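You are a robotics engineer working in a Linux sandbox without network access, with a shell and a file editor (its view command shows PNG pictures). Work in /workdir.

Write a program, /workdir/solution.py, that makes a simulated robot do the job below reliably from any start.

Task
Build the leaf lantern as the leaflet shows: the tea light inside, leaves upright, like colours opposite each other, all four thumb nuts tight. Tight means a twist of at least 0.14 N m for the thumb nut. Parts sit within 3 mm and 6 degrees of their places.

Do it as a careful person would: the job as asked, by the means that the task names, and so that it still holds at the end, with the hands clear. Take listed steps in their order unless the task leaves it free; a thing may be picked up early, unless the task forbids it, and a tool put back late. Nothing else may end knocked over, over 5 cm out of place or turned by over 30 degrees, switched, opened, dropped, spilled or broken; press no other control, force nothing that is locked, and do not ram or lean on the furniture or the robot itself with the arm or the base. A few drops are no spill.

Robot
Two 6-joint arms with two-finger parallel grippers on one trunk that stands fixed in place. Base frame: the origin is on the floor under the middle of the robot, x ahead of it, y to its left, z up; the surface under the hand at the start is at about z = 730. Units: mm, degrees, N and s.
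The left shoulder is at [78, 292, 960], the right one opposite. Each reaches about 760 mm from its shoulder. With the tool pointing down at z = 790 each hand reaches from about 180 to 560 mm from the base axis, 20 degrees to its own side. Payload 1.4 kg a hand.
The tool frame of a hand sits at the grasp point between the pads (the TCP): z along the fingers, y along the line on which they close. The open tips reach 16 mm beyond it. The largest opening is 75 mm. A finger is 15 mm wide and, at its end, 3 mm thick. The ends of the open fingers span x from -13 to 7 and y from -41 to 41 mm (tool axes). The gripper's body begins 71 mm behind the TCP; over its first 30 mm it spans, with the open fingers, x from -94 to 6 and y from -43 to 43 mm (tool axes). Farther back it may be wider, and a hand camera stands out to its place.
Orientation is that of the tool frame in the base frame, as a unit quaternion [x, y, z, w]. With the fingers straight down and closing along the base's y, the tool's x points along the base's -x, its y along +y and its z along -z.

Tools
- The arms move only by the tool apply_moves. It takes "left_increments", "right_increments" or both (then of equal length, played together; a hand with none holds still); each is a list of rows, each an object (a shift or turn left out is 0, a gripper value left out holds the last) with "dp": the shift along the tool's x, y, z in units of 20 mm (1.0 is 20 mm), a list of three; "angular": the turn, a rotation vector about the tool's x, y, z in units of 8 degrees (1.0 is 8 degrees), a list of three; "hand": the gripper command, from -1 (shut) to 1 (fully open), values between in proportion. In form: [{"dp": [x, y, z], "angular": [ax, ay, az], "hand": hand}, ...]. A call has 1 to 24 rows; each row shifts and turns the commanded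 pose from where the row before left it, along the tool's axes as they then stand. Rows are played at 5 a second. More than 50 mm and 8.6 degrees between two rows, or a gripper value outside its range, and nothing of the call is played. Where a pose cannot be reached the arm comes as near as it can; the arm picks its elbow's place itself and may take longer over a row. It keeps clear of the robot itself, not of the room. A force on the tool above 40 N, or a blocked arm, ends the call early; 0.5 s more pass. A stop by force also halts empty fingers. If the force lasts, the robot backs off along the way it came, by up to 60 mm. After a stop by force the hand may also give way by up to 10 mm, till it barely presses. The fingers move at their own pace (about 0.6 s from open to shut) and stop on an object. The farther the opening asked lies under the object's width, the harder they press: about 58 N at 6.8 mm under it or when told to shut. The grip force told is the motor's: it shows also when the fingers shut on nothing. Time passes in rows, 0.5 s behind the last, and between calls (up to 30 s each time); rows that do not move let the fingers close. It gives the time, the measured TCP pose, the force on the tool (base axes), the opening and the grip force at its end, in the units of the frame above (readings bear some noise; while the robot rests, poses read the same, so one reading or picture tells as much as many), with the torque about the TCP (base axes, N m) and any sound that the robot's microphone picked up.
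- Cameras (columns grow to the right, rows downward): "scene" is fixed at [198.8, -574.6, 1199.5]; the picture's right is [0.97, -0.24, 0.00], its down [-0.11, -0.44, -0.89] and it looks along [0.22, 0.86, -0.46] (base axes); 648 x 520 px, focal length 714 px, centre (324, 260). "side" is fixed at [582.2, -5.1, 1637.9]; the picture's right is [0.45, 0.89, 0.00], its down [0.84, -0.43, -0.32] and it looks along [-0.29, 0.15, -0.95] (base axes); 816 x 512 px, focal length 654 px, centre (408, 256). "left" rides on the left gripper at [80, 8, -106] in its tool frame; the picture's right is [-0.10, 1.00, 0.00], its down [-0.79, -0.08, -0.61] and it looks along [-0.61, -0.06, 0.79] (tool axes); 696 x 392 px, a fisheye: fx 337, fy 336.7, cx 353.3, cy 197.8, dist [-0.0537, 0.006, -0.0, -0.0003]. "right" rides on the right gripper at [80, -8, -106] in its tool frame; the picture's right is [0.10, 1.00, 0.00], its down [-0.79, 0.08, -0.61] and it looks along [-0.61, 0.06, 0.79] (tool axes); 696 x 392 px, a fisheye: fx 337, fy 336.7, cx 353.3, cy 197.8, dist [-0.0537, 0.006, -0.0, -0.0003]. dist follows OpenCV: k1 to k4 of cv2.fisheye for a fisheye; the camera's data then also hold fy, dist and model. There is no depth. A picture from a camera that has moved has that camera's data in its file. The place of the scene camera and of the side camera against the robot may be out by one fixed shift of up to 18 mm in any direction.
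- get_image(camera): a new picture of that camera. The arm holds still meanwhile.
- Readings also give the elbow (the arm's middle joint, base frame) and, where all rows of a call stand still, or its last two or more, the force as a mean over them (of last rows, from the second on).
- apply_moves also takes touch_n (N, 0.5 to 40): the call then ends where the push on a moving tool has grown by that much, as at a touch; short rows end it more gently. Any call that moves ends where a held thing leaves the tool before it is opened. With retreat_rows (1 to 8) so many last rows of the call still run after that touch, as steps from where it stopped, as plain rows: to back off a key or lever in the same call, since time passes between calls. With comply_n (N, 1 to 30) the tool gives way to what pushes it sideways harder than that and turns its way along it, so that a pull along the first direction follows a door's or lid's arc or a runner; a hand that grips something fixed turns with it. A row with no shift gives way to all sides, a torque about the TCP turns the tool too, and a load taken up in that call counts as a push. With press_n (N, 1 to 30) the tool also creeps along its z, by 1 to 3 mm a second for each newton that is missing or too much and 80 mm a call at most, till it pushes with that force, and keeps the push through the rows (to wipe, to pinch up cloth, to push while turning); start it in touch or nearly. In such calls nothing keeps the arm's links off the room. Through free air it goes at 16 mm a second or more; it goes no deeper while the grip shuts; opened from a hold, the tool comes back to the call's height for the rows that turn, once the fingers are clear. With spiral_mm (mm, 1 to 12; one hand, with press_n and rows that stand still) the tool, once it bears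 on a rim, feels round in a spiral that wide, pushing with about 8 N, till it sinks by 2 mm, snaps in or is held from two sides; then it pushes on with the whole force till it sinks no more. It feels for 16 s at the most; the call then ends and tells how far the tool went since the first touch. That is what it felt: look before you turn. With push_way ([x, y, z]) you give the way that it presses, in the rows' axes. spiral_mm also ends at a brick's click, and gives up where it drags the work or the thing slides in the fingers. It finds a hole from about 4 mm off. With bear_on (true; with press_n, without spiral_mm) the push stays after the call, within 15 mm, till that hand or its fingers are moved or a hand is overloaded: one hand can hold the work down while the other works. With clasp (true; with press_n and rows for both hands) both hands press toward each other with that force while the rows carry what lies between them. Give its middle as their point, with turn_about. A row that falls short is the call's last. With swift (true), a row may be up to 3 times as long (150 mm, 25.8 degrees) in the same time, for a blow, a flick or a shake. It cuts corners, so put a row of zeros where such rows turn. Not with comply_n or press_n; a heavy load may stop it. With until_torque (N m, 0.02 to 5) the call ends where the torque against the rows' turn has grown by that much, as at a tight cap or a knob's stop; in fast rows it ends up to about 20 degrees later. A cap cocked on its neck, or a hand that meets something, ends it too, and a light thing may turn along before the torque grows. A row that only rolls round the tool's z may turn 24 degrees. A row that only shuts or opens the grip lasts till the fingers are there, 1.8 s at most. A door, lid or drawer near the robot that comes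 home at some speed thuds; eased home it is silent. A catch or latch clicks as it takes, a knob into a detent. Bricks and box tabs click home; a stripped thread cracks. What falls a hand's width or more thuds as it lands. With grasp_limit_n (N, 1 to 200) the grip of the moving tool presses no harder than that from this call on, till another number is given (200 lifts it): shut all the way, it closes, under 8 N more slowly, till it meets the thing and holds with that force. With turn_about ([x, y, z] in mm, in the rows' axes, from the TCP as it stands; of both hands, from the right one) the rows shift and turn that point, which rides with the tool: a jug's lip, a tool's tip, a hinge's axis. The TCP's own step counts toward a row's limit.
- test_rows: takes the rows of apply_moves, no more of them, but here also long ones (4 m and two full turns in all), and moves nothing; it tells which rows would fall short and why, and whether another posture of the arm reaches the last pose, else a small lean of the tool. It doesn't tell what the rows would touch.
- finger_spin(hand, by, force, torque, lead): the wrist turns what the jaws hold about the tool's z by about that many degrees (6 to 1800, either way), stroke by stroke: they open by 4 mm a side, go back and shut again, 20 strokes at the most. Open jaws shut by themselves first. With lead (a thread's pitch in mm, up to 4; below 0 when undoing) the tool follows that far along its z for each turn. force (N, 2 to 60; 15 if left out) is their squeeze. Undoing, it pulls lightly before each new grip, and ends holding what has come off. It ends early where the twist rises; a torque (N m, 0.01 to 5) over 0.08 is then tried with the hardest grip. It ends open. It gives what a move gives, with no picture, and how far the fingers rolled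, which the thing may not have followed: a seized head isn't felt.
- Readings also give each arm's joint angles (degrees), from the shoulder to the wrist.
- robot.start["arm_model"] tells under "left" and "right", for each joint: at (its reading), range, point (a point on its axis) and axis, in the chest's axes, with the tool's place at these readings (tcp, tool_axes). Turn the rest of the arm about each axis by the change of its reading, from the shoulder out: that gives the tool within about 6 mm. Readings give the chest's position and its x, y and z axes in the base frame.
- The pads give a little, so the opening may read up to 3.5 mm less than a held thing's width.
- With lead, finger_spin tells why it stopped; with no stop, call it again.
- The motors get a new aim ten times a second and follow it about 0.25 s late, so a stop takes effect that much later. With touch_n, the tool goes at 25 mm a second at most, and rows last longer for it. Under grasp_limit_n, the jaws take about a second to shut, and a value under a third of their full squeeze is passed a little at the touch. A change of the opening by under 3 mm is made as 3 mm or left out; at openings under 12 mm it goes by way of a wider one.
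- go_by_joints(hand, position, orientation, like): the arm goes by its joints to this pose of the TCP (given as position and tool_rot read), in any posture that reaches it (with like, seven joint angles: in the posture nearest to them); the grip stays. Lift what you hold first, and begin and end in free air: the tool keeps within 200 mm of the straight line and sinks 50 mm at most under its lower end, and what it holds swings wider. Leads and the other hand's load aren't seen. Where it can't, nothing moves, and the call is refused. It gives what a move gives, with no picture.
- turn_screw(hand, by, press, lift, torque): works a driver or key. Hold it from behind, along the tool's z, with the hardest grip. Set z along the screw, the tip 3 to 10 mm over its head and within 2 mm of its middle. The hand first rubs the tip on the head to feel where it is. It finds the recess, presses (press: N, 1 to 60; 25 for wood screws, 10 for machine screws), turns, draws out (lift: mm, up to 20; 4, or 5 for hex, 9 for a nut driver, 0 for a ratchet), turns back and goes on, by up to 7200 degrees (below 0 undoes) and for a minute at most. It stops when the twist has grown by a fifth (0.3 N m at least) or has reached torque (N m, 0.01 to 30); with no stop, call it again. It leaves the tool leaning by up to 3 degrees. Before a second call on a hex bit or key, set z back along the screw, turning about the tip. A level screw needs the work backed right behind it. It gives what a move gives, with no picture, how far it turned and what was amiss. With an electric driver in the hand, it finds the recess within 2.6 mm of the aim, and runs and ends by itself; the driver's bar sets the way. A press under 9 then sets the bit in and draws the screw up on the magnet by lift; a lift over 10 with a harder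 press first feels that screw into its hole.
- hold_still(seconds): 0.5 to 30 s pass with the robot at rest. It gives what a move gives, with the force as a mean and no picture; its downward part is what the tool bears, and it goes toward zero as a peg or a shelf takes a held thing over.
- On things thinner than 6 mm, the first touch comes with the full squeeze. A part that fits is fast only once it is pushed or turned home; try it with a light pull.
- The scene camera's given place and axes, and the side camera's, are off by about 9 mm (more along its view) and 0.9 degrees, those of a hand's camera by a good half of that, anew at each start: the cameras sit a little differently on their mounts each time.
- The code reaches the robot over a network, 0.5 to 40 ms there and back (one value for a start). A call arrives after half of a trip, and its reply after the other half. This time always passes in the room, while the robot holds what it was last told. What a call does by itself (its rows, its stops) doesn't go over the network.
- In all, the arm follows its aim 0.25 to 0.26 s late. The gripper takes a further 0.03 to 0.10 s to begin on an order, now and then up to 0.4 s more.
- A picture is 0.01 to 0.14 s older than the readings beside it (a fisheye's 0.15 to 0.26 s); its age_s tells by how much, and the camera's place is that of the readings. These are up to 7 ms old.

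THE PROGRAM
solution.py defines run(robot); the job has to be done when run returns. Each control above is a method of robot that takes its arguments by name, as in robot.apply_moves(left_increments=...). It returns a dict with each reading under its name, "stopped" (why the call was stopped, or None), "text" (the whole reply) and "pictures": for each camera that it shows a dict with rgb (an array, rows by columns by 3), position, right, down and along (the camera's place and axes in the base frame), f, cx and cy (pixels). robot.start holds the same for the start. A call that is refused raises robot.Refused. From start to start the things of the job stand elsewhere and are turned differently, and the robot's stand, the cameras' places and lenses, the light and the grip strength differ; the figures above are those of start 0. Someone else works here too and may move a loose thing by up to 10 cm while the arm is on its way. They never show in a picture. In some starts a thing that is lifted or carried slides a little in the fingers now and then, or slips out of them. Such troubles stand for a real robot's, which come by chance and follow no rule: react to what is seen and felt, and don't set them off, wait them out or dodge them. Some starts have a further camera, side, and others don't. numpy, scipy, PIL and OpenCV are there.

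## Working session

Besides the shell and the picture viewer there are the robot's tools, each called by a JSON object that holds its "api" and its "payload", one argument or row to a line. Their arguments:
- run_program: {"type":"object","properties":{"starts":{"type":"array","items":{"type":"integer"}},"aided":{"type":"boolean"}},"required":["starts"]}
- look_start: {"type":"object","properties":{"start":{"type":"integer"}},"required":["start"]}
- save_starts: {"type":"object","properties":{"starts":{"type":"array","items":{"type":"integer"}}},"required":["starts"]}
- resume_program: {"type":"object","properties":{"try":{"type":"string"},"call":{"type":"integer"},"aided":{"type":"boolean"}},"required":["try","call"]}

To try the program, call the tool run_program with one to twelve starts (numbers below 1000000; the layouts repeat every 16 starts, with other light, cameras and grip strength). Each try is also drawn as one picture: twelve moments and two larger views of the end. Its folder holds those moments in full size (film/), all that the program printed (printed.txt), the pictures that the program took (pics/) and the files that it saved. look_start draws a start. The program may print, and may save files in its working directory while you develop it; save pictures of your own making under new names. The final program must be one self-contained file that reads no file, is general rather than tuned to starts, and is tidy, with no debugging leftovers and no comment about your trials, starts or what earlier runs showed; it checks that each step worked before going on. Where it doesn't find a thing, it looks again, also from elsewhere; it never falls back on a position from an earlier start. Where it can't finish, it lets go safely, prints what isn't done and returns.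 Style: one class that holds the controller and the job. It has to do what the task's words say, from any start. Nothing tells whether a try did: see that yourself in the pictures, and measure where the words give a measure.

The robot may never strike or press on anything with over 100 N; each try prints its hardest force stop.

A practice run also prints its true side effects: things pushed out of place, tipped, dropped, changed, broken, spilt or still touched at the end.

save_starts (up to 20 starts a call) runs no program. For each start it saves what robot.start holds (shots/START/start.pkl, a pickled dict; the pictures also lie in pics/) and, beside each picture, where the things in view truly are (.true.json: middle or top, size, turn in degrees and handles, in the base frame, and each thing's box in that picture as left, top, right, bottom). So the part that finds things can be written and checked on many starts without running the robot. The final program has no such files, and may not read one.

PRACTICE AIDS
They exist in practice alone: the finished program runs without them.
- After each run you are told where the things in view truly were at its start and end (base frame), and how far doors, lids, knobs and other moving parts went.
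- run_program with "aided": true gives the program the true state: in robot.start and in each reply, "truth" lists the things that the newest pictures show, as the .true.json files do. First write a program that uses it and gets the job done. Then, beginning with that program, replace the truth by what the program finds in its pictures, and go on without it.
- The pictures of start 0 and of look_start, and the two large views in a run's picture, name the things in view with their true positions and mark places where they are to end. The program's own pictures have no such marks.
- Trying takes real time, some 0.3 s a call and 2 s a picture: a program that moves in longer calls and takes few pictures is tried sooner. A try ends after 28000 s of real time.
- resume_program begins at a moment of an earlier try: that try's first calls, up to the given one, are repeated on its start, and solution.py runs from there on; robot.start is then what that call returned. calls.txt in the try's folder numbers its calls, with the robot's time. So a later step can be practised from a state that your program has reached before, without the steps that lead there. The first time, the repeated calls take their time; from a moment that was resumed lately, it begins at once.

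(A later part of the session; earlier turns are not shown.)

```bash
cd /workdir; ls -la . src dev; wc -l src/* dev/*.py
```

```text
.:
total 108
drwxr-xr-x 10 agent agent  4096 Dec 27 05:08 .
drwxr-xr-x 22 root  root   4096 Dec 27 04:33 ..
drwxr-xr-x  2 agent agent  4096 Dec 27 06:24 __pycache__
drwxr-xr-x  2 agent agent  4096 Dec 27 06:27 dev
drwxr-xr-x  2 agent agent  4096 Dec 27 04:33 pics
drwxr-xr-x 33 agent agent  4096 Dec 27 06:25 runs
drwxr-xr-x 18 agent agent  4096 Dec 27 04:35 shots
-rw-r--r--  1 agent agent 63208 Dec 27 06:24 solution.py
drwxr-xr-x  2 agent agent  4096 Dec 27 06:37 src
drwxr-xr-x  3 agent agent  4096 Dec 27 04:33 start0
drwxr-xr-x  2 agent agent  4096 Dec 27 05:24 v

dev:
total 184
drwxr-xr-x  2 agent agent  4096 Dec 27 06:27 .
drwxr-xr-x 10 agent agent  4096 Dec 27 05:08 ..
-rw-r--r--  1 agent agent  1557 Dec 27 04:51 aik.py
-rw-r--r--  1 agent agent 13327 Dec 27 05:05 arm.pkl
-rw-r--r--  1 agent agent  2663 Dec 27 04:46 ba0.py
-rw-r--r--  1 agent agent  4066 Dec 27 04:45 ba1.py
-rw-r--r--  1 agent agent  5663 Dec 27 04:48 ba2.py
-rw-r--r--  1 agent agent   557 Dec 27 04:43 crop.py
-rw-r--r--  1 agent agent  4913 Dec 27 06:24 devmix.py
-rw-r--r--  1 agent agent  1287 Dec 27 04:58 edge0.py
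-rw-r--r--  1 agent agent  1446 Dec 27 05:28 feas.py
-rw-r--r--  1 agent agent  1450 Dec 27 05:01 fing.py
-rw-r--r--  1 agent agent  2935 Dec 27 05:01 fing2.py
-rw-r--r--  1 agent agent  1024 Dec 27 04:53 ik_part.py
-rwxr-xr-x  1 agent agent   281 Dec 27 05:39 lg.sh
-rw-r--r--  1 agent agent  3358 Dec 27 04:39 lib0.py
-rwxr-xr-x  1 agent agent   256 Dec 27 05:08 mk.sh
-rw-r--r--  1 agent agent   415 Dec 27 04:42 mont.py
-rw-r--r--  1 agent agent  1183 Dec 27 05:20 off.py
-rw-r--r--  1 agent agent  1971 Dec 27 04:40 p1.py
-rw-r--r--  1 agent agent  2124 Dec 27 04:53 p2.py
-rw-r--r--  1 agent agent   602 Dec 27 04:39 reach.py
-rw-r--r--  1 agent agent  1186 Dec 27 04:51 reach2.py
-rw-r--r--  1 agent agent  2373 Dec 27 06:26 rp.py
-rw-r--r--  1 agent agent   500 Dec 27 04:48 show1.py
-rw-r--r--  1 agent agent  1330 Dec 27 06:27 sv.py
-rw-r--r--  1 agent agent   825 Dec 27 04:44 t1.py
-rw-r--r--  1 agent agent  3087 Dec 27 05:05 t2.py
-rw-r--r--  1 agent agent   585 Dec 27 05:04 t3.py
-rw-r--r--  1 agent agent  2031 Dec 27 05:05 t4.py
-rw-r--r--  1 agent agent   320 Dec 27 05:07 t5.py
-rw-r--r--  1 agent agent  1857 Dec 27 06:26 tune.py
-rw-r--r--  1 agent agent  1486 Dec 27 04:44 vis0.py
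-rw-r--r--  1 agent agent  3258 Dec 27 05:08 x1.py
-rw-r--r--  1 agent agent  1133 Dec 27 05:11 x2.py
-rw-r--r--  1 agent agent   222 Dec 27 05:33 x3.py
-rw-r--r--  1 agent agent   639 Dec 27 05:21 x4.py
-rw-r--r--  1 agent agent   950 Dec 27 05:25 x5.py
-rw-r--r--  1 agent agent   998 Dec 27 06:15 x6.py
-rw-r--r--  1 agent agent   569 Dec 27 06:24 x7.py
-rw-r--r--  1 agent agent  2646 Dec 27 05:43 xlib.py

src:
total 120
drwxr-xr-x  2 agent agent  4096 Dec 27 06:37 .
drwxr-xr-x 10 agent agent  4096 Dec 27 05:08 ..
-rw-r--r--  1 agent agent  8821 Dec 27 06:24 a_geometry.py
-rw-r--r--  1 agent agent  9395 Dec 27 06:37 b1_kit.py
-rw-r--r--  1 agent agent  2996 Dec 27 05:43 b2_arm.py
-rw-r--r--  1 agent agent 12537 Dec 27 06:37 c_class.py
-rw-r--r--  1 agent agent 11785 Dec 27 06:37 d_vision.py
-rw-r--r--  1 agent agent  9277 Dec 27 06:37 e_find.py
-rw-r--r--  1 agent agent  5112 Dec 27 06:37 f_survey.py
-rw-r--r--  1 agent agent  9203 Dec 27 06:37 g_plan.py
-rw-r--r--  1 agent agent  9851 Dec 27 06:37 h_handle.py
-rw-r--r--  1 agent agent  3954 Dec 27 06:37 i_nuts.py
-rw-r--r--  1 agent agent  3150 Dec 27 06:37 j_job.py
-rw-r--r--  1 agent agent    52 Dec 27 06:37 z_run.py
   226 src/a_geometry.py
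   175 src/b1_kit.py
    48 src/b2_arm.py
   222 src/c_class.py
   210 src/d_vision.py
   150 src/e_find.py
    94 src/f_survey.py
   154 src/g_plan.py
   183 src/h_handle.py
    66 src/i_nuts.py
    72 src/j_job.py
     4 src/z_run.py
    29 dev/aik.py
    32 dev/ba0.py
    78 dev/ba1.py
   103 dev/ba2.py
    12 dev/crop.py
    84 dev/devmix.py
    26 dev/edge0.py
    25 dev/feas.py
    21 dev/fing.py
    46 dev/fing2.py
    17 dev/ik_part.py
    70 dev/lib0.py
    10 dev/mont.py
    26 dev/off.py
    37 dev/p1.py
    36 dev/p2.py
    14 dev/reach.py
    18 dev/reach2.py
    42 dev/rp.py
     9 dev/show1.py
    26 dev/sv.py
    12 dev/t1.py
    45 dev/t2.py
     9 dev/t3.py
    33 dev/t4.py
     5 dev/t5.py
    36 dev/tune.py
    29 dev/vis0.py
    56 dev/x1.py
    19 dev/x2.py
     7 dev/x3.py
    13 dev/x4.py
    16 dev/x5.py
    16 dev/x6.py
    15 dev/x7.py
    42 dev/xlib.py
  2718 total
```

```bash
cd /workdir; cat src/a_*.py src/b*.py
```

```text
"""Builds the leaf lantern with two arms, guided by the cameras on the hands.

All poses are 4 x 4 matrices in mm. The frame of the job is the robot's base frame with the
work board fixed in it; every look fits the outlines of the known parts to the pictures, which
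gives the true pose of the hands and of the parts, whatever the arms' own readings say.
"""
from copy import copy
from functools import lru_cache
from types import SimpleNamespace

import cv2
import numpy as np
from scipy.linalg import block_diag
from scipy.spatial import ConvexHull, cKDTree
from scipy.spatial.transform import Rotation

HANDS = ("left", "right")
OTHER = {"left": "right", "right": "left"}
SIDE = {"left": 1, "right": -1}
X, Y, Z = np.eye(3)


# ---------------------------------------------------------------------------- poses

def turn(vector):
    """Rotation matrix of a rotation vector in degrees."""
    return cv2.Rodrigues(np.radians(np.asarray(vector, float)))[0]


def turn_of(matrix):
    """Rotation vector, in degrees, of a rotation matrix or a pose."""
    return Rotation.from_matrix(matrix[:3, :3]).as_rotvec(degrees=True)


def pose(position=(0, 0, 0), rotation=np.eye(3)):
    result = np.eye(4)
    result[:3, :3], result[:3, 3] = rotation, position
    return result


def upright(position, yaw=0.0):
    return pose(position, turn(Z * yaw))


def pointing(position, yaw=0.0, tilt=0.0, roll=0.0):
    """Tool pose: fingers down, tilted toward the heading yaw and rolled about that heading."""
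    return pose(position, turn(Z * yaw) @ turn(X * roll) @ turn(-Y * tilt) @ np.diag([-1.0, 1, -1]))


def inverse(frame):
    return pose(-frame[:3, :3].T @ frame[:3, 3], frame[:3, :3].T)


def place(frame, points):
    return np.asarray(points, float) @ frame[:3, :3].T + frame[:3, 3]


def shifted(frame, shift):
    return pose(frame[:3, 3] + shift, frame[:3, :3])


def nudged(frame, twist):
    """The frame shifted and turned along its own axes."""
    return frame @ pose(twist[:3], turn(twist[3:]))


def twist_between(start, end):
    step = inverse(start) @ end
    return np.r_[step[:3, 3], turn_of(step)]


def between(start, end, share):
    return nudged(start, share * twist_between(start, end))


def carried_spread(frame, doubt):
    """Covariance of a pose whose doubt is given along and about the axes of a frame fixed in it."""
    rotation, lever = frame[:3, :3], np.cross(frame[:3, 3], np.radians(frame[:3, :3].T)).T
    effect = np.block([[rotation, lever], [np.zeros((3, 3)), rotation]])
    return effect @ np.diag(np.square(doubt)) @ effect.T


def yaw_of(frame):
    return np.degrees(np.arctan2(frame[1, 0], frame[0, 0]))


def lean_of(frame):
    return np.degrees(np.arccos(np.clip(frame[2, 2], -1, 1)))


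def wrap(angle, period=360.0):
    return (angle + period / 2) % period - period / 2


def length(vectors):
    return np.linalg.norm(vectors, axis=-1)


def unit(vectors):
    return vectors / (length(vectors)[..., None] + 1e-12)


def circle(count):
    angles = (np.arange(count) + 0.5) * 2 * np.pi / count
    return np.stack([np.cos(angles), np.sin(angles), 0 * angles], 1)


# ---------------------------------------------------------------------------- lenses

def project(lens, points):
    """Pixels of points given in a camera's frame."""
    x, y, z = np.moveaxis(points, -1, 0)
    if lens.get("model") != "fisheye":
        z = np.maximum(z, 1e-6)
        return np.stack([lens["f"] * x / z + lens["cx"], lens["f"] * y / z + lens["cy"]], -1)
    radius = np.hypot(x, y) + 1e-9
    angle = np.minimum(np.arctan2(radius, z), 1.6)
    scale = angle * np.polyval([*lens["dist"][::-1], 1], angle ** 2) / radius
    return np.stack([lens["f"] * scale * x + lens["cx"], lens["fy"] * scale * y + lens["cy"]], -1)


def camera_pose(picture):
    axes = np.array([picture["right"], picture["down"], picture["along"]]).T
    return pose(picture["position"], Rotation.from_matrix(axes).as_matrix())


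# ---------------------------------------------------------------------------- shapes
# A shape is a list of pieces. An edge sample is a row of point, tangent and the normals of the
# two faces that meet there; a barrel is a round wall, whose outline depends on the viewpoint; a
# solid is a convex lump that hides what lies behind it.

def edge(start, end, face, other_face, step=3.0):
    start, end = np.array(start, float), np.array(end, float)
    count = max(1, int(length(end - start) / step))
    points = start + (np.arange(count)[:, None] + 1) / (count + 1) * (end - start)
    return [("edge", np.hstack([points, np.tile(np.r_[unit(end - start), face, other_face], (count, 1))]))]


def rim(corners, height, facing=1, step=3.0):
    """Edges of a level polygon: anticlockwise round a lump, clockwise round a hollow."""
    pieces = []
    for a, b in zip(corners, np.roll(corners, -1, 0)):
        a, b = np.r_[a, height], np.r_[b, height]
        pieces += edge(a, b, unit(np.cross(b - a, Z)), facing * Z, step)
    return pieces


def rectangle(half_x, half_y, x=0.0, y=0.0):
    return np.array([[-1, -1], [1, -1], [1, 1], [-1, 1]]) * [half_x, half_y] + [x, y]


def uprights(corners, low, high, step=3.0):
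    pieces = []
    for before, here, after in zip(np.roll(corners, 1, 0), corners, np.roll(corners, -1, 0)):
        faces = [unit(np.cross(np.r_[side, 0], Z)) for side in (here - before, after - here)]
        pieces += edge(np.r_[here, low], np.r_[here, high], *faces, step)
    return pieces


def solid(points):
    points = np.array(points, float)
    planes = np.unique(ConvexHull(points).equations.round(6), axis=0)
    middle = (points.min(0) + points.max(0)) / 2
    return [("solid", SimpleNamespace(points=points, planes=planes, middle=middle, radius=length(points - middle).max()))]


def lump(corners, low, high):
    return solid([[*corner, z] for corner in corners for z in (low, high)])


def block(corners, low, high, step=3.0):
    return rim(corners, high, 1, step) + rim(corners, low, -1, step) + uprights(corners, low, high, step) + lump(corners, low, high)


def ring(radius, height, facing=1, outward=1, x=0.0, y=0.0, step=2.0):
    out = circle(max(8, int(2 * np.pi * radius / step)))
    return [("edge", np.hstack([radius * out + [x, y, height], np.cross(Z, out), outward * out, 0 * out + facing * Z]))]


def barrel(radius, low, high, x=0.0, y=0.0, step=3.0):
    count = max(2, int((high - low) / step))
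    heights = low + (high - low) * (np.arange(count) + 1) / (count + 1)
    return [("barrel", np.array([[x, y, z, radius] for z in heights]))] + lump(radius * circle(12)[:, :2] + [x, y], low, high)


def drum(radius, low, high, step=2.0):
    return ring(radius, high, 1, step=step) + ring(radius, low, -1, step=step) + barrel(radius, low, high, step=step)


def shape(pieces, dark=False):
    def of(kind):
        return [piece for name, piece in pieces if name == kind]
    return SimpleNamespace(edges=np.vstack(of("edge") + [np.zeros((0, 12))]), barrels=np.vstack(of("barrel") + [np.zeros((0, 4))]),
                           solids=of("solid"), dark=dark)


def outline(form, eye):
    """Points, tangents and outward directions (zero on a crease) of the edges that face the eye, and which are dark inside."""
    points, tangents, one, two = np.split(form.edges, 4, 1)
    sight = unit(eye - points)
    first, second = (sight * one).sum(1), (sight * two).sum(1)
    seen = np.maximum(first, second) > 0.03
    outward = (one + two) * (np.minimum(first, second) < 0)[:, None]
    axis, radius = form.barrels[:, :3], form.barrels[:, 3:]
    toward = (eye - axis) * [1, 1, 0]
    cosine = np.minimum(radius / (length(toward)[:, None] + 1e-9), 1)
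    walls = [unit(toward) * cosine + side * np.cross(Z, unit(toward)) * np.sqrt(1 - cosine ** 2) for side in (1, -1)]
    return (np.vstack([points[seen], *(axis + radius * wall for wall in walls)]), np.vstack([tangents[seen], np.tile(Z, (2 * len(axis), 1))]),
            np.vstack([outward[seen], *walls]), np.repeat([form.dark, False], [seen.sum(), 2 * len(axis)]))


def hidden(form, eye, points, margin):
    """Which points the shape, grown by the margin, hides from the eye (all in its own frame)."""
    result = np.zeros(len(points), bool)
    rays = points - eye
    squares = (rays ** 2).sum(1)
    for body in form.solids:
        share = np.clip(rays @ (body.middle - eye) / squares, 0, 1)
        near = np.nonzero(length(eye + share[:, None] * rays - body.middle) < body.radius + 2 * abs(margin))[0]
        if len(near):
            slope = rays[near] @ body.planes[:, :3].T
            slope[np.abs(slope) < 1e-9] = 1e-9
            crossing = (margin - body.planes @ np.r_[eye, 1]) / slope
            enter = np.where(slope < 0, crossing, 0).max(1)
            result[near] |= enter < np.minimum(np.where(slope > 0, crossing, 1).min(1), 1)
    return result


# ---------------------------------------------------------------------------- the kit
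# Each part has its origin in the middle of its foot. The board's is in the middle of its top.

BOARD_TOP = 739.0                           # about; in the robot's frame
BOARD, TABLE = np.array([175.0, 360.0]), -9.0  # half the board's size, and the height of the table under it
MAT = np.array([55.0, 0.0, 1.0])            # middle of the mat's top on the board
BASE_TOP, SEAT, ROD_TIP = 15.0, 11.0, 126.0  # heights on the base: its top, its hollows, the rods' tips
CORNERS = rectangle(50, 50)                 # the rods
POST_HEIGHT, PANE_HEIGHT, NUT_HEIGHT, DOME_PLUG = 100.0, 98.0, 14.1, 10.0
ROOF_PLATE, ROOF_HEIGHT, COLLAR = 5.7, 21.8, 26.0
ROOF_SEAT = SEAT + POST_HEIGHT
NUT_DOWN = ROOF_SEAT + ROOF_PLATE
NUT_LEAD_IN, NUT_GRIP, PITCH = 3.4, 4.0, 1.0  # how far a nut slips on unturned, how high the fingertips hold it, its thread
CELL = 1.5                                  # grid on which things are searched for
PAD = np.array([0.0, 0.0, 7.0])             # middle of the pads in the tool frame


def board_shape():
    return shape(rim(rectangle(95, 95, *MAT[:2]), MAT[2], step=4) + rim(rectangle(*BOARD), 0, step=12))


def room_shape():
    """The racks, and the leaflet that leans back behind the board."""
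    pieces = lump(rectangle(18, 108, -50, 232.5), 0, 12)
    for y in (-265, -205):
        pieces += lump(rectangle(83, 6, 62.5, y), 0, 21)
    for step in range(12):
        pieces += lump(rectangle(80, 360, 280 + 13 * step), TABLE, 25 * step + 15)
    return shape(pieces)


def base_shape():
    pieces = block(rectangle(66, 66), 0, BASE_TOP)
    for x, y in CORNERS:
        pieces += barrel(3, BASE_TOP, ROD_TIP - 10, x, y, step=4) + barrel(3, ROD_TIP - 10, ROD_TIP - 1, x, y, step=1.5)
    return shape(pieces, dark=True)


def post_shape():
    quarter = np.array([[-10, -10], [-2.2, -10], [-2.2, -6], [2.2, -6], [2.2, -10]])
    section = np.vstack([quarter @ turn(Z * angle)[:2, :2].T for angle in (0, 90, 180, 270)])
    square = rectangle(10, 10)
    return shape(rim(section, POST_HEIGHT, 1, 2) + rim(section, 0, -1, 2) + uprights(square, 0, POST_HEIGHT)
                 + lump(square, 0, POST_HEIGHT), dark=True)


def pane_shape():
    return shape(block(rectangle(43, 1.5), 0, PANE_HEIGHT), dark=True)


def roof_shape():
    pieces = block(rectangle(66, 66), 0, ROOF_PLATE) + barrel(COLLAR, ROOF_PLATE, ROOF_HEIGHT)
    pieces += ring(19.9, ROOF_HEIGHT, outward=-1) + ring(COLLAR, ROOF_HEIGHT)
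    return shape(pieces, dark=True)


def nut_shape():
    return shape(drum(10.8, 4, NUT_HEIGHT, 1.5) + ring(3.3, NUT_HEIGHT, outward=-1, step=1) + lump(6 * circle(8)[:, :2], 0, 4))


def light_shape():
    return shape(drum(18.3, 0, 16) + lump(3.5 * circle(6)[:, :2], 16, 33))


def dome_shape():
    cap = np.vstack([29 * circle(16) + (DOME_PLUG + 1) * Z, 8 * circle(16) + 21.5 * Z])
    return shape(ring(29, DOME_PLUG + 1) + ring(5.5, 36.7, step=1) + barrel(6, 22, 36, step=1.5) + solid(cap)
                 + lump(18 * circle(12)[:, :2], 0, DOME_PLUG))


def platform_shape():
    """The front of the robot, in its own frame, with the margin that the arms keep from it."""
    pieces = lump(rectangle(160, 410), BOARD_TOP, 868)
    for side in (-1, 1):
        pieces += lump(65 * circle(12)[:, :2] + [60, 300 * side], 868, 1030)
    return shape(pieces)


def gripper_shape(opening):
    """The outlines of the fingers as the hand's own camera sees them, and the bulk of the hand."""
    pieces = []
    for side in (-1, 1):
        def at(x, y, z):
            return np.array([x, side * (opening / 2 + y), z])
        tip, knuckle, root = at(7, 2.89, 16), at(7.1, 7.65, -11.7), at(7.05, 21.95, -46.1)
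        pieces += edge(tip, knuckle, X, side * Y, 1.5) + edge(knuckle, root, X, side * Y, 1.5)
        pieces += edge(at(-19, 0.15, -1), at(-48, 2.05, -33), -side * Y, -X + Z, 1.5)
        pieces += edge(at(7, 1.3, 16), at(7, 2.5, 16), X, Z)
        pieces += solid([tip, knuckle, at(7, 0, 16), at(-8, 0, 16), at(-8, 3, 16), at(7, 0, -11.7), at(-29, 1, -11.7), at(-29, 6, -11.7)])
        pieces += solid([knuckle, at(7, 0, -11.7), at(-29, 1, -11.7), at(-29, 6, -11.7), at(7, 25, -53), at(7, 25, -71),
                         at(7, 3, -71), at(-85, 4, -71), at(-85, 25, -71)])
    pieces += lump(rectangle(50, 44, -44), -101, -68) + lump(36 * circle(8)[:, :2] + [-44, 0], -260, -101)
    pieces += lump(rectangle(38, 12, 30), -132, -108)
    return shape(pieces, dark=True)


def skin(form, spacing=6.0):
    """Points that cover the solids of a shape."""
    points = []
    for body in form.solids:
        for a, b, c in body.points[ConvexHull(body.points).simplices]:
            count = int(max(length(b - a), length(c - a), length(c - b)) / spacing) + 1
            shares = np.array([(i, j) for i in range(count + 1) for j in range(count + 1 - i)]) / count
            points.append(a + shares @ [b - a, c - a])
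    points = np.vstack(points)
    return points[np.unique((points / (0.6 * spacing)).round(), axis=0, return_index=True)[1]]


@lru_cache(maxsize=None)
def gripper_skin(opening):
    return skin(shape([("solid", body) for body in gripper_shape(opening).solids] + lump(rectangle(17, 24, 82), -126, -90)))


def grip(height, tilt, yaw=0.0, roll=0.0):
    """Tool pose in a part's frame with the middle of the pads at that height."""
    return pointing(height * Z, yaw, tilt, roll) @ pose(-PAD)


def grip_above(height, tilt, yaw=0.0):
    """The same, with the lowest corner of the fingers at that height."""
    return grip(height + 9 * np.cos(np.radians(tilt)) + 7.5 * abs(np.sin(np.radians(tilt))), tilt, yaw)


def stance(top, height, symmetry, frame=np.eye(4)):
    """A way for a part to rest: the level outline that it then shows, at that height, and its frame."""
    edges = shape(top).edges
    return SimpleNamespace(edges=edges, height=height, frame=frame, radius=length(edges[:, :2]).max(),
                           yaws=list(np.arange(0, symmetry, 2.5)) or [0.0])


def kind(form, title, width, opening, release, lift, symmetry, grips, stances):
    """What the robot needs to know about a kind of part.

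    width is what the jaws read on it, opening what they need to go round it and release to leave it; lift frees it from
    where it stands; it looks the same after a turn of symmetry degrees; grips are pairs of a cost and a tool pose in its frame."""
    return SimpleNamespace(form=form, skin=skin(form), title=title, width=width, opening=opening, release=release, lift=lift,
                           turns=[upright([0, 0, 0], yaw) for yaw in range(0, 360, symmetry)], grips=grips, stances=stances)


def seat(frame, entry=0.0, hover=25.0, parent="base", sweep=0):
    """A place for a part. From entry mm above, it is guided; it comes down from hover mm above; there it is turned by sweep degrees."""
    return SimpleNamespace(frame=frame, entry=entry, hover=hover, parent=parent, sweep=sweep)


TILTS = (0, 10, 20, 30, 40, -15, -30)
PLATE = rim(rectangle(66, 66), 0, step=CELL)
COLLAR_GRIPS = [(abs(t - 20) / 5, grip_above(ROOF_PLATE + 2.5, t, yaw)) for t in TILTS[:5] for yaw in range(0, 360, 15)]
KINDS = {
    "base": kind(base_shape(), "base", 5, 24, 22, 0, 360,
                 [(abs(t - 20) / 5, pose([*corner, 0]) @ grip(90, t, np.degrees(np.arctan2(*-corner[::-1])) + yaw))
                  for t in TILTS[:5] for corner in CORNERS for yaw in range(-75, 76, 25)], [stance(PLATE, BASE_TOP, 90)]),
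    "lantern": kind(base_shape(), "lantern", 50.5, 70, 66, 8, 360, [(cost, pose(ROOF_SEAT * Z) @ tool) for cost, tool in COLLAR_GRIPS],
                    [stance(PLATE, ROOF_SEAT + ROOF_PLATE, 90)]),
    "light": kind(light_shape(), "tea light", 35.5, 52, 41, 45, 15, [(abs(t - 10) / 5, grip_above(5, t)) for t in TILTS],
                  [stance(ring(18.3, 0, step=1), 16, 0)]),
    "post": kind(post_shape(), "post", 19.3, 35, 30, 45, 90,
                 [(abs(t - 20) / 5 + (h - 70) / 5, grip(h, t)) for t in range(0, 51, 5) for h in (70, 84)],
                 [stance(rim(rectangle(10, 10), 0, step=1), POST_HEIGHT, 90)]),
    "pane": kind(pane_shape(), "pane", 2.1, 22, 14, 32, 180, [(abs(t - 15) / 5, grip(86, t)) for t in range(0, 51, 5)], []),
    "roof": kind(roof_shape(), "roof", 50.5, 70, 64, 45, 90, [entry for k, entry in enumerate(COLLAR_GRIPS) if k % 24 < 6],
                 [stance(PLATE, ROOF_PLATE, 90)]),
    "nut": kind(nut_shape(), "thumb nut", 20, 35, 32, 45, 15, [(abs(t - 10) / 5, grip_above(NUT_GRIP, t)) for t in TILTS],
                [stance(ring(10.8, 0, step=1), NUT_HEIGHT, 0)]),
    "dome": kind(dome_shape(), "dome", 11, 28, 24, 45, 15, [(abs(t - 15) / 5, grip_above(24, t)) for t in TILTS],
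                 [stance(ring(29, 0, step=1), DOME_PLUG + 1, 0)]),
}
POSTS, PANES, NUTS = ([f"{name}{k}" for k in range(4)] for name in ("post", "pane", "nut"))
LIGHT_SEAT = seat(pose(12 * Z), 3, 120)
POST_SEATS = [seat(pose([*CORNERS[k], SEAT]), ROD_TIP - SEAT, 125) for k in (1, 2, 0, 3)]
PANE_SEATS = [seat(upright([x, y, SEAT], 90 * (y == 0)), POST_HEIGHT, 110) for x, y in ((50, 0), (0, 50), (0, -50), (-50, 0))]
NUT_SEATS = [seat(pose([*CORNERS[k], ROD_TIP - NUT_LEAD_IN]), NUT_LEAD_IN, 18, sweep=60) for k in (1, 3, 2, 0)]
ROOF_PLACE = seat(pose(ROOF_SEAT * Z), ROD_TIP - ROOF_SEAT, 25)
DOME_SEAT = seat(pose((ROOF_SEAT + ROOF_HEIGHT - DOME_PLUG) * Z), DOME_PLUG, 22)


# ---------------------------------------------------------------------------- the arms

SHOULDER = np.array([60.1, 300.0, 959.9])
SHOULDER_OFFSET, UPPER_ARM, FOREARM, WRIST_LINK, ELBOW_BEND = 20.0, 264.0, 252.2, 74.0, 13.76
WRIST = np.array([-44.0, 0.0, -166.3])      # in the tool frame
JOINT_LOW, JOINT_HIGH = np.array([-140, -85, 5, -85, 8, -108]), np.array([140, 112, 170, 86, 172, 108])
HAND_BALLS = np.array([[x, side * y, z, radius] for side in (-1, 1) for x, y, z, radius in (
    (0, 35, 0, 22), (-15, 42, -40, 32), (-60, 42, -55, 30), (-15, 22, -85, 38), (-70, 22, -85, 38), (-44, 0, -130, 45), (30, 0, -120, 20), (82, 6, -108, 32))])


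def joints_of(hand, tool):
    """Joint angles for a tool pose in the robot's frame, and about how many mm it is from a limit."""
    wrist = place(tool, WRIST) - SHOULDER * [1, SIDE[hand], 1]
    heading = np.degrees(np.arctan2(wrist[1], wrist[0]))
    axes = turn(-Z * heading) @ tool[:3, :3]
    pitch = np.arctan2(-axes[2, 2], axes[0, 2])
    out = np.hypot(*wrist[:2]) - SHOULDER_OFFSET - WRIST_LINK * np.cos(pitch)
    up = wrist[2] + WRIST_LINK * np.sin(pitch)
    span = np.hypot(out, up)
    elbow = np.arccos(np.clip((span ** 2 - UPPER_ARM ** 2 - FOREARM ** 2) / (2 * UPPER_ARM * FOREARM), -1, 1))
    lift = np.arctan2(out, up) - np.arctan2(FOREARM * np.sin(elbow), UPPER_ARM + FOREARM * np.cos(elbow))
    back = -np.array([np.sin(pitch), 0, np.cos(pitch)]) @ axes
    lift, elbow, pitch, swing, roll = np.degrees([lift, elbow, pitch, np.arcsin(axes[1, 2]), np.arctan2(-back[1], back[0])])
    elbow += ELBOW_BEND
    angles = np.array([heading, lift, elbow, pitch + 90 - lift - elbow, 90 - swing, roll])
    return angles, min(UPPER_ARM + FOREARM - span, 4 * np.minimum(angles - JOINT_LOW, JOINT_HIGH - angles).min())


def tool_of(hand, angles):
    """Tool pose in the robot's frame for these joint angles."""
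    heading, lift, elbow, bend, swing, roll = angles
    slopes = np.radians([lift, lift + elbow - ELBOW_BEND, lift + elbow + bend])
    links = np.array([UPPER_ARM, FOREARM, WRIST_LINK])
    wrist = turn(Z * heading) @ [SHOULDER_OFFSET + links @ np.sin(slopes), 0, links @ np.cos(slopes)]
    axes = turn(Z * heading) @ turn(Y * (lift + elbow + bend)) @ turn(X * (swing - 90)) @ turn(Z * roll)
    return pose(SHOULDER * [1, SIDE[hand], 1] + wrist - axes @ WRIST, axes)


def arm_balls(hand, tool):
    """Centres and radii of balls that cover an arm, in the robot's frame."""
    heading, lift, elbow, bend = joints_of(hand, tool)[0][:4]
    slopes = np.radians([lift, lift + elbow - ELBOW_BEND, lift + elbow + bend])
    links = np.c_[np.sin(slopes), 0 * slopes, np.cos(slopes)] * np.c_[[UPPER_ARM, FOREARM, WRIST_LINK]]
    steps = np.cumsum(np.repeat(links / np.c_[[6, 6, 2]], [6, 6, 2], 0), 0) + SHOULDER_OFFSET * X
    centres = place(upright(SHOULDER * [1, SIDE[hand], 1], heading), steps)
    return np.vstack([np.c_[centres, np.full(len(centres), 55)], np.c_[place(tool, HAND_BALLS[:, :3]), HAND_BALLS[:, 3]]])
```

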